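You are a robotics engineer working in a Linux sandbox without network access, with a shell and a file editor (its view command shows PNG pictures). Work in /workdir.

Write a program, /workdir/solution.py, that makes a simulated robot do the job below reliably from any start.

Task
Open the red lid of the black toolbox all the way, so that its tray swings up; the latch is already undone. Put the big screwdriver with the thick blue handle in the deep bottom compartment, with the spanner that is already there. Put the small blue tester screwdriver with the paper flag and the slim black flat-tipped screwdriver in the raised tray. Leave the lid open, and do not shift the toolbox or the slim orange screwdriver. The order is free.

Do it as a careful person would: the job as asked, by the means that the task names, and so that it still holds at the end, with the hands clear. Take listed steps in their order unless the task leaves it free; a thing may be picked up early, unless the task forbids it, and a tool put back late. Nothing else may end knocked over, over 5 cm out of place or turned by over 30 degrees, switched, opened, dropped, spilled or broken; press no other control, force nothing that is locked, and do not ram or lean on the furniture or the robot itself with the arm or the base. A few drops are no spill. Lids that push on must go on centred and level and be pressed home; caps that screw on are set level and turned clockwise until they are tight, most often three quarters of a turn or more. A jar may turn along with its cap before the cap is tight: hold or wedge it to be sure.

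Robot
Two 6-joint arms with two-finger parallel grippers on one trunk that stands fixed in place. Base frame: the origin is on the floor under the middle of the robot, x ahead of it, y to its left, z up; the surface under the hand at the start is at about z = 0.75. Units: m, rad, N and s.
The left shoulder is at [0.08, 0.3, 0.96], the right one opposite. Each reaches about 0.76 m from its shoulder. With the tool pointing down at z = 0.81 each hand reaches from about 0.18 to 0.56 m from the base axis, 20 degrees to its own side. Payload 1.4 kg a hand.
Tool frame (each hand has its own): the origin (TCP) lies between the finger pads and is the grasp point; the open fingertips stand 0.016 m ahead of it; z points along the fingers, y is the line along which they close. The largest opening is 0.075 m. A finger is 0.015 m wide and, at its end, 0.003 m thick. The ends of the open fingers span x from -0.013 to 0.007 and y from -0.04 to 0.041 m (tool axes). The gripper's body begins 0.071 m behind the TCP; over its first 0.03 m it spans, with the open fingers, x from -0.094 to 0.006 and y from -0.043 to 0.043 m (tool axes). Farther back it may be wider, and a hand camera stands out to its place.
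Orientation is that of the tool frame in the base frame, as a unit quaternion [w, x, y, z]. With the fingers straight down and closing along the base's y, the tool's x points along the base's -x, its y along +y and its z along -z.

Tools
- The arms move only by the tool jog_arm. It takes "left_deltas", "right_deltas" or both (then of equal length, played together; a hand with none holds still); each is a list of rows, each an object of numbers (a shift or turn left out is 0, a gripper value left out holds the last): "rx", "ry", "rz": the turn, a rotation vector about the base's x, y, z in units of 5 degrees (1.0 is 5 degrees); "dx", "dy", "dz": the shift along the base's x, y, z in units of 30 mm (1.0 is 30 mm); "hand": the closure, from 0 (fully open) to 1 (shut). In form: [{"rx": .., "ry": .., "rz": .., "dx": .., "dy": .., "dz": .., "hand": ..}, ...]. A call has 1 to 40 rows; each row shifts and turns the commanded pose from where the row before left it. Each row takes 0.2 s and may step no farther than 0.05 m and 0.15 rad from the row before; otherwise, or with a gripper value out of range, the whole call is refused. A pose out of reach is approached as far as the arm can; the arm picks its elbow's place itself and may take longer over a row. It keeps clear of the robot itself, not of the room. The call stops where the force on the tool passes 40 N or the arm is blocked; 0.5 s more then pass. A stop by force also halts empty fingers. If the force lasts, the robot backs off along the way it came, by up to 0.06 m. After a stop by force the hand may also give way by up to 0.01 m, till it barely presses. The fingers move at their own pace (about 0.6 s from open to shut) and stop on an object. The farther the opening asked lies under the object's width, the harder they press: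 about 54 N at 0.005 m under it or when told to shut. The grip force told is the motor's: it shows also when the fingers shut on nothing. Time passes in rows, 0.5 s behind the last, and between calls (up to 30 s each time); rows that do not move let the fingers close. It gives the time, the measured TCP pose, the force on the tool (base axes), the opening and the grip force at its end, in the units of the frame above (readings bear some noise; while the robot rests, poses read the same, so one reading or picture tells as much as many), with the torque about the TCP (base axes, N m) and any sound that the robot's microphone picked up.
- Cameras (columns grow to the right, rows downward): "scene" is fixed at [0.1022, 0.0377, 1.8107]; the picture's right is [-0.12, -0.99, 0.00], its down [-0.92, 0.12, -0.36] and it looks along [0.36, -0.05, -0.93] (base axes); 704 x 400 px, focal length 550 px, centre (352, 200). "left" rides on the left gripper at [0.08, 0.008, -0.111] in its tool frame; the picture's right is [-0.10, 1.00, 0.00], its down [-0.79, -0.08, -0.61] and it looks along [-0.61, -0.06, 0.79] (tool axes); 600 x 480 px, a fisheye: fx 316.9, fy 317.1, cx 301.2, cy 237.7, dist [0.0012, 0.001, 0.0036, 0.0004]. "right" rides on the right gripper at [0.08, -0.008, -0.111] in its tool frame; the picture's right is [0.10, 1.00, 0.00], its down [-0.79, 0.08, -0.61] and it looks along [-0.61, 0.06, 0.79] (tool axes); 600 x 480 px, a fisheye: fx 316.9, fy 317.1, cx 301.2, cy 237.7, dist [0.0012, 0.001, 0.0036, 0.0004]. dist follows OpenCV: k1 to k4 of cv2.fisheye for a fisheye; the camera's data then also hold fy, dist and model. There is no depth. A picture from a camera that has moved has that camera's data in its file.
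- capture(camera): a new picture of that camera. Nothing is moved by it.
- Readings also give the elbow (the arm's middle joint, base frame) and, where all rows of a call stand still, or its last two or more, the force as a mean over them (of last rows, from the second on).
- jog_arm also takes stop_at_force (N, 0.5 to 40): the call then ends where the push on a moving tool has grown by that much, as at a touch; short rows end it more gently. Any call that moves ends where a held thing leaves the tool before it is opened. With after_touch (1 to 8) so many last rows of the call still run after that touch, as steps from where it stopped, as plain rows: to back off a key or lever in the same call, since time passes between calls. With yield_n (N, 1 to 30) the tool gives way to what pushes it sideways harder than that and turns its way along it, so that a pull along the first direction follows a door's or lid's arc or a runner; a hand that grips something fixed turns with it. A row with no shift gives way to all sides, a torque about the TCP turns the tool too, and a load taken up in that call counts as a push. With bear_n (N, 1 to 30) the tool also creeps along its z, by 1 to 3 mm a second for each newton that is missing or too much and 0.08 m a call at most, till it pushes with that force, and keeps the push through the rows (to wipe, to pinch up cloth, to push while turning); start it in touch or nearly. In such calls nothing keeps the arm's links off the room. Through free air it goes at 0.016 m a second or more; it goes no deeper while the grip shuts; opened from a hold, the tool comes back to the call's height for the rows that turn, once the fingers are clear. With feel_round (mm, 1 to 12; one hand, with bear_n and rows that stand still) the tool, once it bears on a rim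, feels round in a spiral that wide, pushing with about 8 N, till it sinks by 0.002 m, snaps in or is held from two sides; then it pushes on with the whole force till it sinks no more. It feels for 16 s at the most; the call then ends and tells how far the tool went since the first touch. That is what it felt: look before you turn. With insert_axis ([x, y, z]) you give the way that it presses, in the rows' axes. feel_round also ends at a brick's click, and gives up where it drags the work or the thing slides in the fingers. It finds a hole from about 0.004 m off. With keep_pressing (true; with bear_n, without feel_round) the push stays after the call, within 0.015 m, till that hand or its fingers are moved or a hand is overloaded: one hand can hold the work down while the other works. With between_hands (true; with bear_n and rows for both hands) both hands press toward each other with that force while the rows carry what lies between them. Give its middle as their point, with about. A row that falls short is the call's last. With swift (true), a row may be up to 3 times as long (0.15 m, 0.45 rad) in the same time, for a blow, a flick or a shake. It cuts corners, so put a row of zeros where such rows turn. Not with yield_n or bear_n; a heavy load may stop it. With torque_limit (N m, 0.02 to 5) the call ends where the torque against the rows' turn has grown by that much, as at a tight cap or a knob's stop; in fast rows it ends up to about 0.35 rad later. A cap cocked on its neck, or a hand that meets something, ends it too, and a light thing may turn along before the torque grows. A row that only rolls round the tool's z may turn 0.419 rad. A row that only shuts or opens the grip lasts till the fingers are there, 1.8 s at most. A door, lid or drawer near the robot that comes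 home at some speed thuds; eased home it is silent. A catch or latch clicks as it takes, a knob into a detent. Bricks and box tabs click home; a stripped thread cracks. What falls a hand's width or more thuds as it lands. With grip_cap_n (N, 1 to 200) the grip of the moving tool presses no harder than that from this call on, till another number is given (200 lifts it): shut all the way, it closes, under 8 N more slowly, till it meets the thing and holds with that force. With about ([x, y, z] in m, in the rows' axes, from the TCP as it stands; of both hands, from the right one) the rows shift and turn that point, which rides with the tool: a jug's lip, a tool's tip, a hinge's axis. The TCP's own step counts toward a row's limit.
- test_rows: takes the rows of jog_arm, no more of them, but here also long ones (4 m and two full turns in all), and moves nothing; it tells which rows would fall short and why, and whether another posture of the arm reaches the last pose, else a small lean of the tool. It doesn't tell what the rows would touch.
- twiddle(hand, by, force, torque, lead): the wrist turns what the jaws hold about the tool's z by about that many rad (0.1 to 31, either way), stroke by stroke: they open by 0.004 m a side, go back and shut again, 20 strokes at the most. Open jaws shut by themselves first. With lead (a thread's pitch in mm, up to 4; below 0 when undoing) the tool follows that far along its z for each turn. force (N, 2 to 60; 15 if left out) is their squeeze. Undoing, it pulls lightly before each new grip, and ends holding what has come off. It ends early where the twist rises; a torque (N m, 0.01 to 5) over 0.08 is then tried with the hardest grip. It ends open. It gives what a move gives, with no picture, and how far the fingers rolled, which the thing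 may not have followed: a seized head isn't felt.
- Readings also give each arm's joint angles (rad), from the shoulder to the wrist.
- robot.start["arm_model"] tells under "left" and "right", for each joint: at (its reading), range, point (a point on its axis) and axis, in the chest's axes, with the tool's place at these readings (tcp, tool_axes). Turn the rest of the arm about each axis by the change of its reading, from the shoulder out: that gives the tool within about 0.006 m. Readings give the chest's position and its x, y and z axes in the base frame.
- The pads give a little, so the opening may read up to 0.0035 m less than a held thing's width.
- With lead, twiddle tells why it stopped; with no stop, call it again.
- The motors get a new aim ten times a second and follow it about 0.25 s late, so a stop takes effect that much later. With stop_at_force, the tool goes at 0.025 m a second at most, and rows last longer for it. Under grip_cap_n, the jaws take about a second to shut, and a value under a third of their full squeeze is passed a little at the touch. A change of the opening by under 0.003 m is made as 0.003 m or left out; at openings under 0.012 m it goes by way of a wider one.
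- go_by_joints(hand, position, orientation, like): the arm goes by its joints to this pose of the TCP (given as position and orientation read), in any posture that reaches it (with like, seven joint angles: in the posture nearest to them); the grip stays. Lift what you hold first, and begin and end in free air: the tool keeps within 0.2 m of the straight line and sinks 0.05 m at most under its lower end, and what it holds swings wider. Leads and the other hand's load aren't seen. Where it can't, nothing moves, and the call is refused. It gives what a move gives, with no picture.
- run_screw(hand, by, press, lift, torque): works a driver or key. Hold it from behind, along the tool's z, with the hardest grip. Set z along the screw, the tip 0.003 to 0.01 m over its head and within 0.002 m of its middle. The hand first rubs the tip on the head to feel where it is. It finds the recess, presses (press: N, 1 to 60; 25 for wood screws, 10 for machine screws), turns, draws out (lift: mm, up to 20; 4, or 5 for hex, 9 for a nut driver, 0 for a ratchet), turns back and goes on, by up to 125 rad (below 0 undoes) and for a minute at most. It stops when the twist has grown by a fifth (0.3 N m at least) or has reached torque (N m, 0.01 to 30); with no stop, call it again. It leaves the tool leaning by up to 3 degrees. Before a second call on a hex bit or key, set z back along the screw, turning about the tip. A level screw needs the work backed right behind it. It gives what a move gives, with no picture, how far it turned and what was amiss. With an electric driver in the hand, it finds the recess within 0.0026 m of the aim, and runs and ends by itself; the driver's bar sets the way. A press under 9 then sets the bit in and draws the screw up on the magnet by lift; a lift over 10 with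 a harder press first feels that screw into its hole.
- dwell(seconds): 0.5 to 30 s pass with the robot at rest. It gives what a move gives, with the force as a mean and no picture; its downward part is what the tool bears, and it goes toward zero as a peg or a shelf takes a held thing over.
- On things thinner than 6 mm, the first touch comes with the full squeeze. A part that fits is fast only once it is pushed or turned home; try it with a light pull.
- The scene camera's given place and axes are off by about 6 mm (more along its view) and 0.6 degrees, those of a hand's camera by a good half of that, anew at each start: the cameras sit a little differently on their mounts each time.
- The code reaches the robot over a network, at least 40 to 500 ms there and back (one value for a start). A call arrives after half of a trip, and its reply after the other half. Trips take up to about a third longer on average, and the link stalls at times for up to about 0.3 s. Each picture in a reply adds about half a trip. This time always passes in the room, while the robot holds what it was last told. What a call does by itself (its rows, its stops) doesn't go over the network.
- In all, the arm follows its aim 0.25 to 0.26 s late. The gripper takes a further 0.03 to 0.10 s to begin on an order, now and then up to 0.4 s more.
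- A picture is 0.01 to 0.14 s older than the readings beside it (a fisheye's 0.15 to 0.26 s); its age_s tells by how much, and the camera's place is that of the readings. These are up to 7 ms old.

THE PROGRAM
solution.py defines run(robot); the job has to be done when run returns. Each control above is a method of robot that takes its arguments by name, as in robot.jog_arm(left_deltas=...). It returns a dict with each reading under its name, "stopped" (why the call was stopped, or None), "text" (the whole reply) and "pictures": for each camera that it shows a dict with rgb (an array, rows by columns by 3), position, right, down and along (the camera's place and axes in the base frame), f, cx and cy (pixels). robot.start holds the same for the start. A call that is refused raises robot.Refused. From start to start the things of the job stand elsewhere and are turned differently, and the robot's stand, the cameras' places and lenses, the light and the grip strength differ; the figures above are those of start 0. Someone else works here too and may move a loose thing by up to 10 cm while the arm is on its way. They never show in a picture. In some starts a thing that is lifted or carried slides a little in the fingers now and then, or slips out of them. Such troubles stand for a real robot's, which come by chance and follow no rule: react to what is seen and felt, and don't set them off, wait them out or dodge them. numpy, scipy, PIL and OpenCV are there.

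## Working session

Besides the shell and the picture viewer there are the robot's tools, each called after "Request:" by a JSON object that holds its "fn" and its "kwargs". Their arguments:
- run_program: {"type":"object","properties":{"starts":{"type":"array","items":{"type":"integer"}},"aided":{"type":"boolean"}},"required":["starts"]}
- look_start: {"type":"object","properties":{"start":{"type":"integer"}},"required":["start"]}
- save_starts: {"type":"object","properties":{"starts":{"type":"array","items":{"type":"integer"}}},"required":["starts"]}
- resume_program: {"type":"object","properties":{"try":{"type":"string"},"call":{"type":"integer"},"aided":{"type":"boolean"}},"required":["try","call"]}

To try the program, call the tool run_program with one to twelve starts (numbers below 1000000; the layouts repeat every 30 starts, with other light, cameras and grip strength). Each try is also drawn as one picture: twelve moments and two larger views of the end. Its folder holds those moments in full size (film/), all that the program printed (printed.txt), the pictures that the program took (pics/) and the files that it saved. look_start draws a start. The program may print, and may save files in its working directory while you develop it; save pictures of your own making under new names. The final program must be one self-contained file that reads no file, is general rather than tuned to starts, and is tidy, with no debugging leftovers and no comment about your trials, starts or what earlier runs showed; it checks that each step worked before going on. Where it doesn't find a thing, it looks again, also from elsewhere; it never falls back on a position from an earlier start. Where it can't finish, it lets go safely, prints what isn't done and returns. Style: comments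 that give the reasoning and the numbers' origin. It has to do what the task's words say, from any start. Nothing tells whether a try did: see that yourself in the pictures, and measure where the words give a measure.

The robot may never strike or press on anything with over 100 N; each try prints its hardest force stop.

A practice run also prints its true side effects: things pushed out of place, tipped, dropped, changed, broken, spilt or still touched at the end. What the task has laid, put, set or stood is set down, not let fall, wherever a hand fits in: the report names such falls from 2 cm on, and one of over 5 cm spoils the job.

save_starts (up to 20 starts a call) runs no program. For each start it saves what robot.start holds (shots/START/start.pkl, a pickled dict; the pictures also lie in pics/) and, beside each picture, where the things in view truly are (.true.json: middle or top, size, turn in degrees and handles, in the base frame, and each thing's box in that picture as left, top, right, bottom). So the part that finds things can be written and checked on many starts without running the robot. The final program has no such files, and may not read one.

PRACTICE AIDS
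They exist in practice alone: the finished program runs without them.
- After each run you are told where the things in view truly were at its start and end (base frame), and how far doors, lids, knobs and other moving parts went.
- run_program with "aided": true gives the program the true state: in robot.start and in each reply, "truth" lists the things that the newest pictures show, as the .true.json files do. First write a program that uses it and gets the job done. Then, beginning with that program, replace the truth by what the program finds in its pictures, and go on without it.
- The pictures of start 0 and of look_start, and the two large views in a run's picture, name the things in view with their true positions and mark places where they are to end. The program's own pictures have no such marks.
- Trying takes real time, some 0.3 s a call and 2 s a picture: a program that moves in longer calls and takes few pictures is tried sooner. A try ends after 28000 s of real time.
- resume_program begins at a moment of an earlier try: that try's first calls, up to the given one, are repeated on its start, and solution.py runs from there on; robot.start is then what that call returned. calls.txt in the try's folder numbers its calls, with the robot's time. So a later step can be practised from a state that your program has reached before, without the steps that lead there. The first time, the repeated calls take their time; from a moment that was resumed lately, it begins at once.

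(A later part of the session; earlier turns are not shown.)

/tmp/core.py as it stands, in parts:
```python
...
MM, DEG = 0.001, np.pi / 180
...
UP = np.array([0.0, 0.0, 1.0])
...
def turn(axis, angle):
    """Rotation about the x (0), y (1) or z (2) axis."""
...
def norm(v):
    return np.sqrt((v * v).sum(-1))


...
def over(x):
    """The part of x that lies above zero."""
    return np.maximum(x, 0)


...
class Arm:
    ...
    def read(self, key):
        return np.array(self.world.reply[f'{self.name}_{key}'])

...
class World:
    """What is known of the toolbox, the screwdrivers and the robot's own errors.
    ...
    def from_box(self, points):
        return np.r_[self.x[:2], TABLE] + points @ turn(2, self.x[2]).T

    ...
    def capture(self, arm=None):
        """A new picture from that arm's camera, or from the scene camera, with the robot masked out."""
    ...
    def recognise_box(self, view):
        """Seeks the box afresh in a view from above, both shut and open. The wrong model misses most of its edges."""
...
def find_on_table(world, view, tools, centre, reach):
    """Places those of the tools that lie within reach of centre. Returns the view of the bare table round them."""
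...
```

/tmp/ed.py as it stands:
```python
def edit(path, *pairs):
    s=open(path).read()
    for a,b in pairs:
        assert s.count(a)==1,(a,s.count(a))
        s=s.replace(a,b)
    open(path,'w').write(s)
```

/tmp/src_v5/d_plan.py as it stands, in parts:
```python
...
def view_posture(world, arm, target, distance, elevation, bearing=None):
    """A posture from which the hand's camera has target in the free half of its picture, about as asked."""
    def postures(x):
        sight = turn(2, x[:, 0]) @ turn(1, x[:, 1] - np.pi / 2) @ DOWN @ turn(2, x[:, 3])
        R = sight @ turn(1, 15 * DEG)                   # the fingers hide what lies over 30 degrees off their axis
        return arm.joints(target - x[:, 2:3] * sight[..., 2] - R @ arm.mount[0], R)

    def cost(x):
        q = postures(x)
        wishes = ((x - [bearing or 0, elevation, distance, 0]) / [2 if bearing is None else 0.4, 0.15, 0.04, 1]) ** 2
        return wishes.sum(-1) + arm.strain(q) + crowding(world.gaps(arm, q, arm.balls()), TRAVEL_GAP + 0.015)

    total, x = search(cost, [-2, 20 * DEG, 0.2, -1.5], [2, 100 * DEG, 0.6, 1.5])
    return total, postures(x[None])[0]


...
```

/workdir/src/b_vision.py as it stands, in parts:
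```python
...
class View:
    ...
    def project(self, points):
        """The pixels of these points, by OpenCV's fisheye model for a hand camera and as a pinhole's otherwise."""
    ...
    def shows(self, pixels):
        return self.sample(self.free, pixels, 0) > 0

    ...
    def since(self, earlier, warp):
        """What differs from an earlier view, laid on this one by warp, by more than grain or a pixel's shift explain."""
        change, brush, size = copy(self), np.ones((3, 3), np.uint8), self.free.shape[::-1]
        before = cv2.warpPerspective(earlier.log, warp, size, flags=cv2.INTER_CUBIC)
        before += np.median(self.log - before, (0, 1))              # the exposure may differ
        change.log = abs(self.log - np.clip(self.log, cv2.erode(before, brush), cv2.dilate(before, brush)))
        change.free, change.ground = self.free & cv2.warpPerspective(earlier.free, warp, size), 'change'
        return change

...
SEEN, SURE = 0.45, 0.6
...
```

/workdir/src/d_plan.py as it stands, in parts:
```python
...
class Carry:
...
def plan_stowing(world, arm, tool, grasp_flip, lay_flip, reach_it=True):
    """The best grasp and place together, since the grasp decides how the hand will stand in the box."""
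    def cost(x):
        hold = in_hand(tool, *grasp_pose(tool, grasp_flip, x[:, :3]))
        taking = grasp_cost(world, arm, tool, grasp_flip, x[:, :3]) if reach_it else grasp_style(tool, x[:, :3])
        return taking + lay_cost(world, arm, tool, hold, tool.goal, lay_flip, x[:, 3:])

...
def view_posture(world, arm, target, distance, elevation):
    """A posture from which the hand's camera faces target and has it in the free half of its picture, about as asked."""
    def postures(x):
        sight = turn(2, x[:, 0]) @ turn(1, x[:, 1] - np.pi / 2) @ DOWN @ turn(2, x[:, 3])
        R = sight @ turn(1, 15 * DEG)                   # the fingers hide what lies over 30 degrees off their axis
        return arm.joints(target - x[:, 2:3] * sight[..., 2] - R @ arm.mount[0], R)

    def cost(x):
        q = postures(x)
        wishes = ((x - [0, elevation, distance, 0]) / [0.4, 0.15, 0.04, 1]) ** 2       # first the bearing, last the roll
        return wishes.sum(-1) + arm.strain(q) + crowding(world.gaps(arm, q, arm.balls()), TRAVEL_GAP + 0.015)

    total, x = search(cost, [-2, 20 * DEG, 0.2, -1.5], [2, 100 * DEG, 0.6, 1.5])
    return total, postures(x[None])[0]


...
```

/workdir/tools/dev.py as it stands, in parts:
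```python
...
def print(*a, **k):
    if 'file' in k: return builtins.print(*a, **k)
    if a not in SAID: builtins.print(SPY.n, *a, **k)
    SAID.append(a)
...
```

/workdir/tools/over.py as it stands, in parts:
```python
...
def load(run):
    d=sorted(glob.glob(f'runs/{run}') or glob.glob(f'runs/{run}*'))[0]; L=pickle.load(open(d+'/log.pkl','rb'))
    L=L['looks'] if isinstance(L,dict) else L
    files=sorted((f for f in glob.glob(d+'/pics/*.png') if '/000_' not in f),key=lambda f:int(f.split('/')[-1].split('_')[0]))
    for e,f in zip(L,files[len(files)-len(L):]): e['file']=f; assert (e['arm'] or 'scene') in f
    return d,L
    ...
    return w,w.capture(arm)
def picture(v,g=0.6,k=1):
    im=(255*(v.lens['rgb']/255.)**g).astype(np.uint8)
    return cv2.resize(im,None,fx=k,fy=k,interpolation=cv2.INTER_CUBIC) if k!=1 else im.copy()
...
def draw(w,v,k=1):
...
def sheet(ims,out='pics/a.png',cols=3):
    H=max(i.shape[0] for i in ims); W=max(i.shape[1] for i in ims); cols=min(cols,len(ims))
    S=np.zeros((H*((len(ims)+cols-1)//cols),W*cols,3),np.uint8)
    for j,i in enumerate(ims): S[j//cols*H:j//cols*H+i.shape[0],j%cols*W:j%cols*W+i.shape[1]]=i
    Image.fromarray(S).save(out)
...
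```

Request:
{"fn": "save_starts", "kwargs": {"starts": [100061,100062,100063,100064,100065,100066,100067,100068,100069,100070,100071,100072,100073,100074,100075,100076,100077,100078,100079,100080]}}

```text
shots/100061: start.pkl, pics/000_scene.true.json, pics/000_right.true.json, pics/000_left.true.json
shots/100062: start.pkl, pics/000_scene.true.json, pics/000_right.true.json, pics/000_left.true.json
shots/100063: start.pkl, pics/000_scene.true.json, pics/000_right.true.json, pics/000_left.true.json
shots/100064: start.pkl, pics/000_scene.true.json, pics/000_right.true.json, pics/000_left.true.json
shots/100065: start.pkl, pics/000_scene.true.json, pics/000_right.true.json, pics/000_left.true.json
shots/100066: start.pkl, pics/000_scene.true.json, pics/000_right.true.json, pics/000_left.true.json
shots/100067: start.pkl, pics/000_scene.true.json, pics/000_right.true.json, pics/000_left.true.json
shots/100068: start.pkl, pics/000_scene.true.json, pics/000_right.true.json, pics/000_left.true.json
shots/100069: start.pkl, pics/000_scene.true.json, pics/000_right.true.json, pics/000_left.true.json
shots/100070: start.pkl, pics/000_scene.true.json, pics/000_right.true.json, pics/000_left.true.json
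shots/100071: start.pkl, pics/000_scene.true.json, pics/000_right.true.json, pics/000_left.true.json
shots/100072: start.pkl, pics/000_scene.true.json, pics/000_right.true.json, pics/000_left.true.json
shots/100073: start.pkl, pics/000_scene.true.json, pics/000_right.true.json, pics/000_left.true.json
shots/100074: start.pkl, pics/000_scene.true.json, pics/000_right.true.json, pics/000_left.true.json
shots/100075: start.pkl, pics/000_scene.true.json, pics/000_right.true.json, pics/000_left.true.json
shots/100076: start.pkl, pics/000_scene.true.json, pics/000_right.true.json, pics/000_left.true.json
shots/100077: start.pkl, pics/000_scene.true.json, pics/000_right.true.json, pics/000_left.true.json
shots/100078: start.pkl, pics/000_scene.true.json, pics/000_right.true.json, pics/000_left.true.json
shots/100079: start.pkl, pics/000_scene.true.json, pics/000_right.true.json, pics/000_left.true.json
shots/100080: start.pkl, pics/000_scene.true.json, pics/000_right.true.json, pics/000_left.true.json
```

Request:
{"fn": "save_starts", "kwargs": {"starts": [100081,100082,100083,100084,100085,100086,100087,100088,100089,100090,100091,100092,100093,100094,100095,100096,100097,100098,100099,100100]}}

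```text
shots/100081: start.pkl, pics/000_scene.true.json, pics/000_right.true.json, pics/000_left.true.json
shots/100082: start.pkl, pics/000_scene.true.json, pics/000_right.true.json, pics/000_left.true.json
shots/100083: start.pkl, pics/000_scene.true.json, pics/000_right.true.json, pics/000_left.true.json
shots/100084: start.pkl, pics/000_scene.true.json, pics/000_right.true.json, pics/000_left.true.json
shots/100085: start.pkl, pics/000_scene.true.json, pics/000_right.true.json, pics/000_left.true.json
shots/100086: start.pkl, pics/000_scene.true.json, pics/000_right.true.json, pics/000_left.true.json
shots/100087: start.pkl, pics/000_scene.true.json, pics/000_right.true.json, pics/000_left.true.json
shots/100088: start.pkl, pics/000_scene.true.json, pics/000_right.true.json, pics/000_left.true.json
shots/100089: start.pkl, pics/000_scene.true.json, pics/000_right.true.json, pics/000_left.true.json
shots/100090: start.pkl, pics/000_scene.true.json, pics/000_right.true.json, pics/000_left.true.json
shots/100091: start.pkl, pics/000_scene.true.json, pics/000_right.true.json, pics/000_left.true.json
shots/100092: start.pkl, pics/000_scene.true.json, pics/000_right.true.json, pics/000_left.true.json
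shots/100093: start.pkl, pics/000_scene.true.json, pics/000_right.true.json, pics/000_left.true.json
shots/100094: start.pkl, pics/000_scene.true.json, pics/000_right.true.json, pics/000_left.true.json
shots/100095: start.pkl, pics/000_scene.true.json, pics/000_right.true.json, pics/000_left.true.json
shots/100096: start.pkl, pics/000_scene.true.json, pics/000_right.true.json, pics/000_left.true.json
shots/100097: start.pkl, pics/000_scene.true.json, pics/000_right.true.json, pics/000_left.true.json
shots/100098: start.pkl, pics/000_scene.true.json, pics/000_right.true.json, pics/000_left.true.json
shots/100099: start.pkl, pics/000_scene.true.json, pics/000_right.true.json, pics/000_left.true.json
shots/100100: start.pkl, pics/000_scene.true.json, pics/000_right.true.json, pics/000_left.true.json
```

```bash
cd /workdir && python3 - <<'P'
exec(open('/tmp/ed.py').read())
edit('src/b_vision.py',("What differs from an earlier view, laid on this one by warp, by more than grain or a pixel's shift explain.","What differs from an earlier view, laid on this one by warp, by more than a pixel's shift explains."))
edit('src/d_plan.py',("faces target and has it in the free half of its picture, about as asked.","has target in the free half of its picture, about as asked."),
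("""    def cost(x):
        q = postures(x)
        wishes = ((x - [0, elevation, distance, 0]) / [0.4, 0.15, 0.04, 1]) ** 2       # first the bearing, last the roll
""","""    def cost(x):                                        # x: the camera's bearing, elevation, distance and roll
        q = postures(x)
        wishes = ((x - [0, elevation, distance, 0]) / [0.4, 0.15, 0.04, 1]) ** 2
"""))
P
tools/build.sh; cat > tools/first.py <<'P'
"""first.py [pattern]: the first survey on saved starts"""
import sys,glob,pickle,json
exec(open('/tmp/core.py').read())
from multiprocessing import Pool
cv2.setNumThreads(1); np.set_printoptions(precision=1,suppress=True)
NAMES = ['big cross-head screwdriver', 'slim flat screwdriver', 'mains tester screwdriver', 'slim cross-head screwdriver']
_DF=DistanceField
class DistanceField(_DF):
    def __init__(s,o): pass
class Robot: pass
def job(d):
    r=Robot(); r.start=pickle.load(open(d+'/start.pkl','rb')); r.capture=lambda camera: r.start
    T=json.load(open(d+'/pics/000_scene.true.json')); T={t['name']:t for t in (T if isinstance(T,list) else T['things'])}
    w=World(r); v=w.capture(); n=int(d.split('/')[1]); cam=r.start['pictures']['scene']; msg=[]
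    if cam['along'][2]>-0.85: msg.append(f"oblique {np.array(cam['position'])*100}")
    fits=[]; fb=w.fit_box
    def spy(*a):
        f=fb(*a); fits.append((f[2],round(float(f[3]),2),a[2])); return f
    w.fit_box=spy
    if not w.recognise_box(v) or w.is_open: return n,msg+[f'NO BOX {fits}']
    if fits[0][1]<0.7: msg.append(f'weak {fits[0]}')
    find_on_table(w,v,w.tools,w.from_box(0*UP),0.6)
    off=np.array(T['toolbox']['centre'][:2])+[0.003,0]-w.x[:2] if 'toolbox' in T else np.zeros(2)
    for t,name in zip(w.tools,NAMES):
        if name not in T:
            if t.bay and t.score>0.6: msg.append(f'{t.name[4:14]} unlisted {t.score:.2f} {t.middle*100}')
            continue
        hidden=not v.shows(v.project(np.array(T[name]['centre'])+np.linspace(-.05,.05,5)[:,None]*turn(2,T[name]['yaw']*DEG)[:,0])).all()
        if not t.bay:
            if not hidden: msg.append(f'{t.name[4:14]} missed')
        else:
            e=(t.middle[:2]+off-T[name]['centre'][:2])/MM; a=(t.heading/DEG-T[name]['yaw']+180)%360-180
            if (norm(e)>22 or abs(a)>8) and (not hidden or t.score>SURE): msg.append(f'{t.name[4:14]} {t.score:.2f} off {e} {a:.0f}{" hidden" if hidden else ""}')
    return n,msg
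if __name__=='__main__':
    ds=sorted(glob.glob('shots/'+(sys.argv[1] if sys.argv[1:] else '*')))
    with Pool(2) as p: R=p.map(job,ds)
    print(len(R))
    for n,m in R:
        if m: print(n,n%30,'; '.join(m))
P
time python3 tools/first.py '100*'
```

```text
100
100004 14 orange scr missed
100006 16 NO BOX []
100008 18 NO BOX []
100010 20 NO BOX []
100018 28 weak (121, 0.66, False)
100022 2 NO BOX []
100024 4 NO BOX [(61, 0.9, False), (14, 0.07, True)]
100026 6 orange scr 0.52 off [-402.1  456.7] 90
100027 7 NO BOX [(69, 0.9, False), (50, 0.28, True)]
100030 10 oblique [ 82.2 -83.  175.9]; big blue s 0.49 off [ 145.3 -326.7] -51
100034 14 weak (113, 0.64, False)
100036 16 NO BOX []
100038 18 NO BOX [(50, 0.56, False), (47, 0.29, True)]
100039 19 blue teste missed; orange scr 0.59 off [-74.5  -3.8] -171
100040 20 NO BOX []
100044 24 big blue s 0.66 off [ 0.7 22.9] 1; slim black 0.70 off [ 0.3 25.9] 2; blue teste 0.64 off [ 4.4 24.3] 0; orange scr 0.58 off [-6.4 24.8] 1
100048 28 orange scr 0.57 off [-61.7   7.3] 177
100049 29 orange scr 0.62 off [-76.1  -0.5] 179
100052 2 NO BOX []
100055 5 orange scr missed
100056 6 blue teste missed
100060 10 NO BOX [(92, 0.5, False), (61, 0.24, True)]
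100061 11 NO BOX [(58, 1.0, False), (40, 0.28, True)]
100063 13 oblique [ 93.9  51.6 140.6]; blue teste missed
100064 14 orange scr missed
100066 16 NO BOX []
100068 18 NO BOX []
100078 28 weak (105, 0.58, False)
100079 29 blue teste missed
100082 2 NO BOX []
100086 6 slim black 0.65 off [ -56.4 -438.6] -162
100090 10 slim black 0.49 off [ 218.3 -711.9] 173
100095 15 NO BOX []
100096 16 NO BOX []
100097 17 orange scr 0.60 off [-66.  -0.] -177
100098 18 NO BOX []
real	2m37.779s
user	4m54.833s
sys	0m3.894s
```

```bash
cd /workdir && cat > /tmp/t8.py <<'P'
import sys
exec(open('tools/first.py').read().split("if __name__")[0])
exec(open('tools/over.py').read().split("def picture")[1].split("if __name__")[0].join(['def picture','']))
from PIL import Image
ims=[]
for n in sys.argv[1:]:
    d='shots/'+n; r=Robot(); r.start=pickle.load(open(d+'/start.pkl','rb')); r.capture=lambda camera: r.start
    w=World(r); v=w.capture(); ok=w.recognise_box(v); o=find_on_table(w,v,w.tools,w.from_box(0*UP),0.6)
    v.free=o.free
    im=draw(w,v); cv2.putText(im,n,(5,15),0,0.5,(255,255,0)); ims.append(im)
sheet(ims,cols=2)
P
python3 /tmp/t8.py 100048 100049 100044 100086 100039 100056 100063 100030
```

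```text
(no output)
```

View /workdir/pics/a.png

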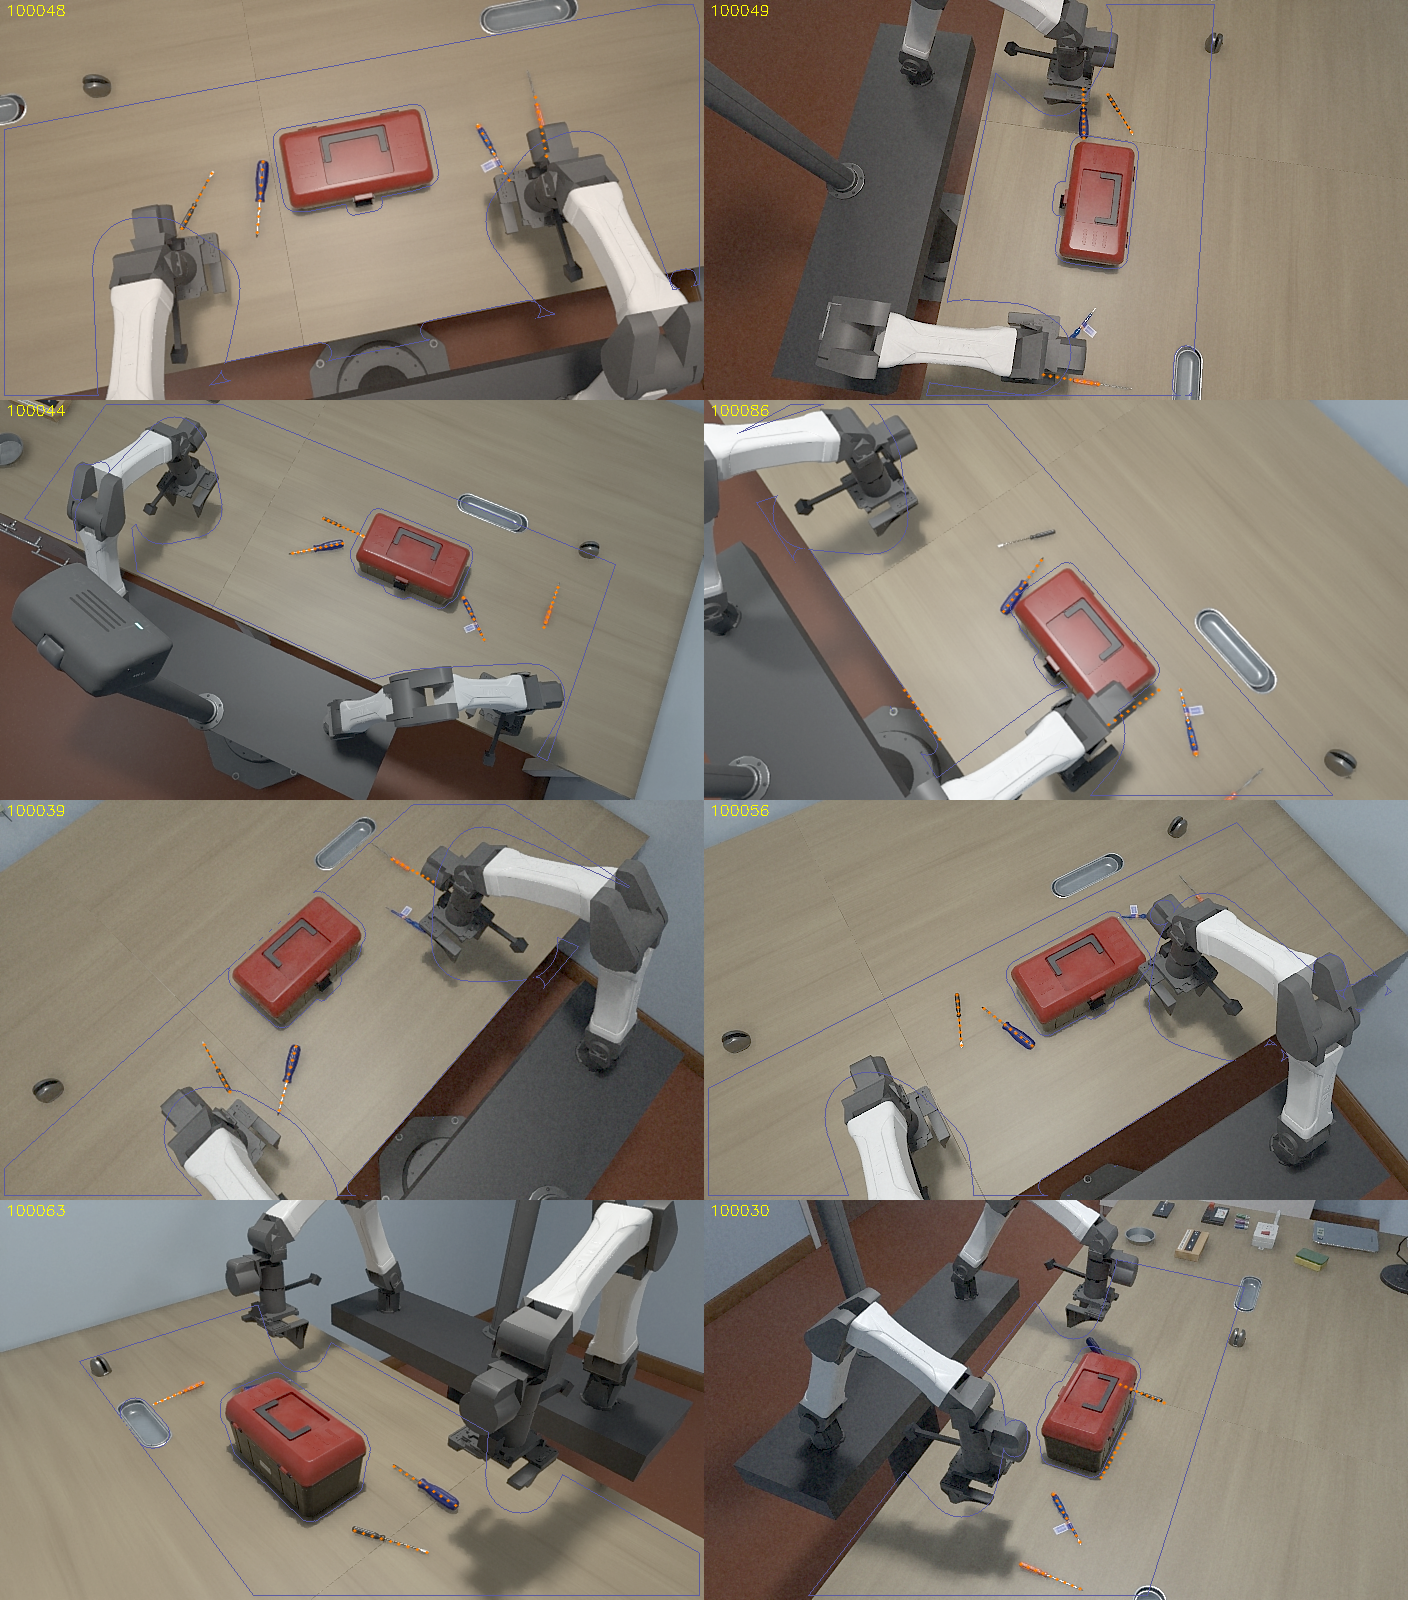

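```bash
cd /workdir && ls && wc -l src/*.py solution.py && awk 'length>120 {print FILENAME": "FNR}' src/*.py; cat tools/build.sh
```

```text
pics
runs
shots
solution.py
src
start0
tools
   312 src/a_geometry.py
   360 src/b_vision.py
   318 src/c_robot.py
   266 src/d_plan.py
   350 src/e_job.py
  1612 solution.py
  3218 total
#!/bin/bash
# build.sh [dev]: joins the parts into solution.py
cd /workdir
python3 - "$@" <<'P'
import sys,glob
parts=[open(f).read().strip('\n') for f in sorted(glob.glob('src/[a-e]_*.py'))]
s='\n\n\n'.join(parts)+'\n'
open('/tmp/core.py','w').write(s)
for extra in sys.argv[1:]: s+='\n\n'+open(f'tools/{extra}.py').read()
open('solution.py','w').write(s)
P
```

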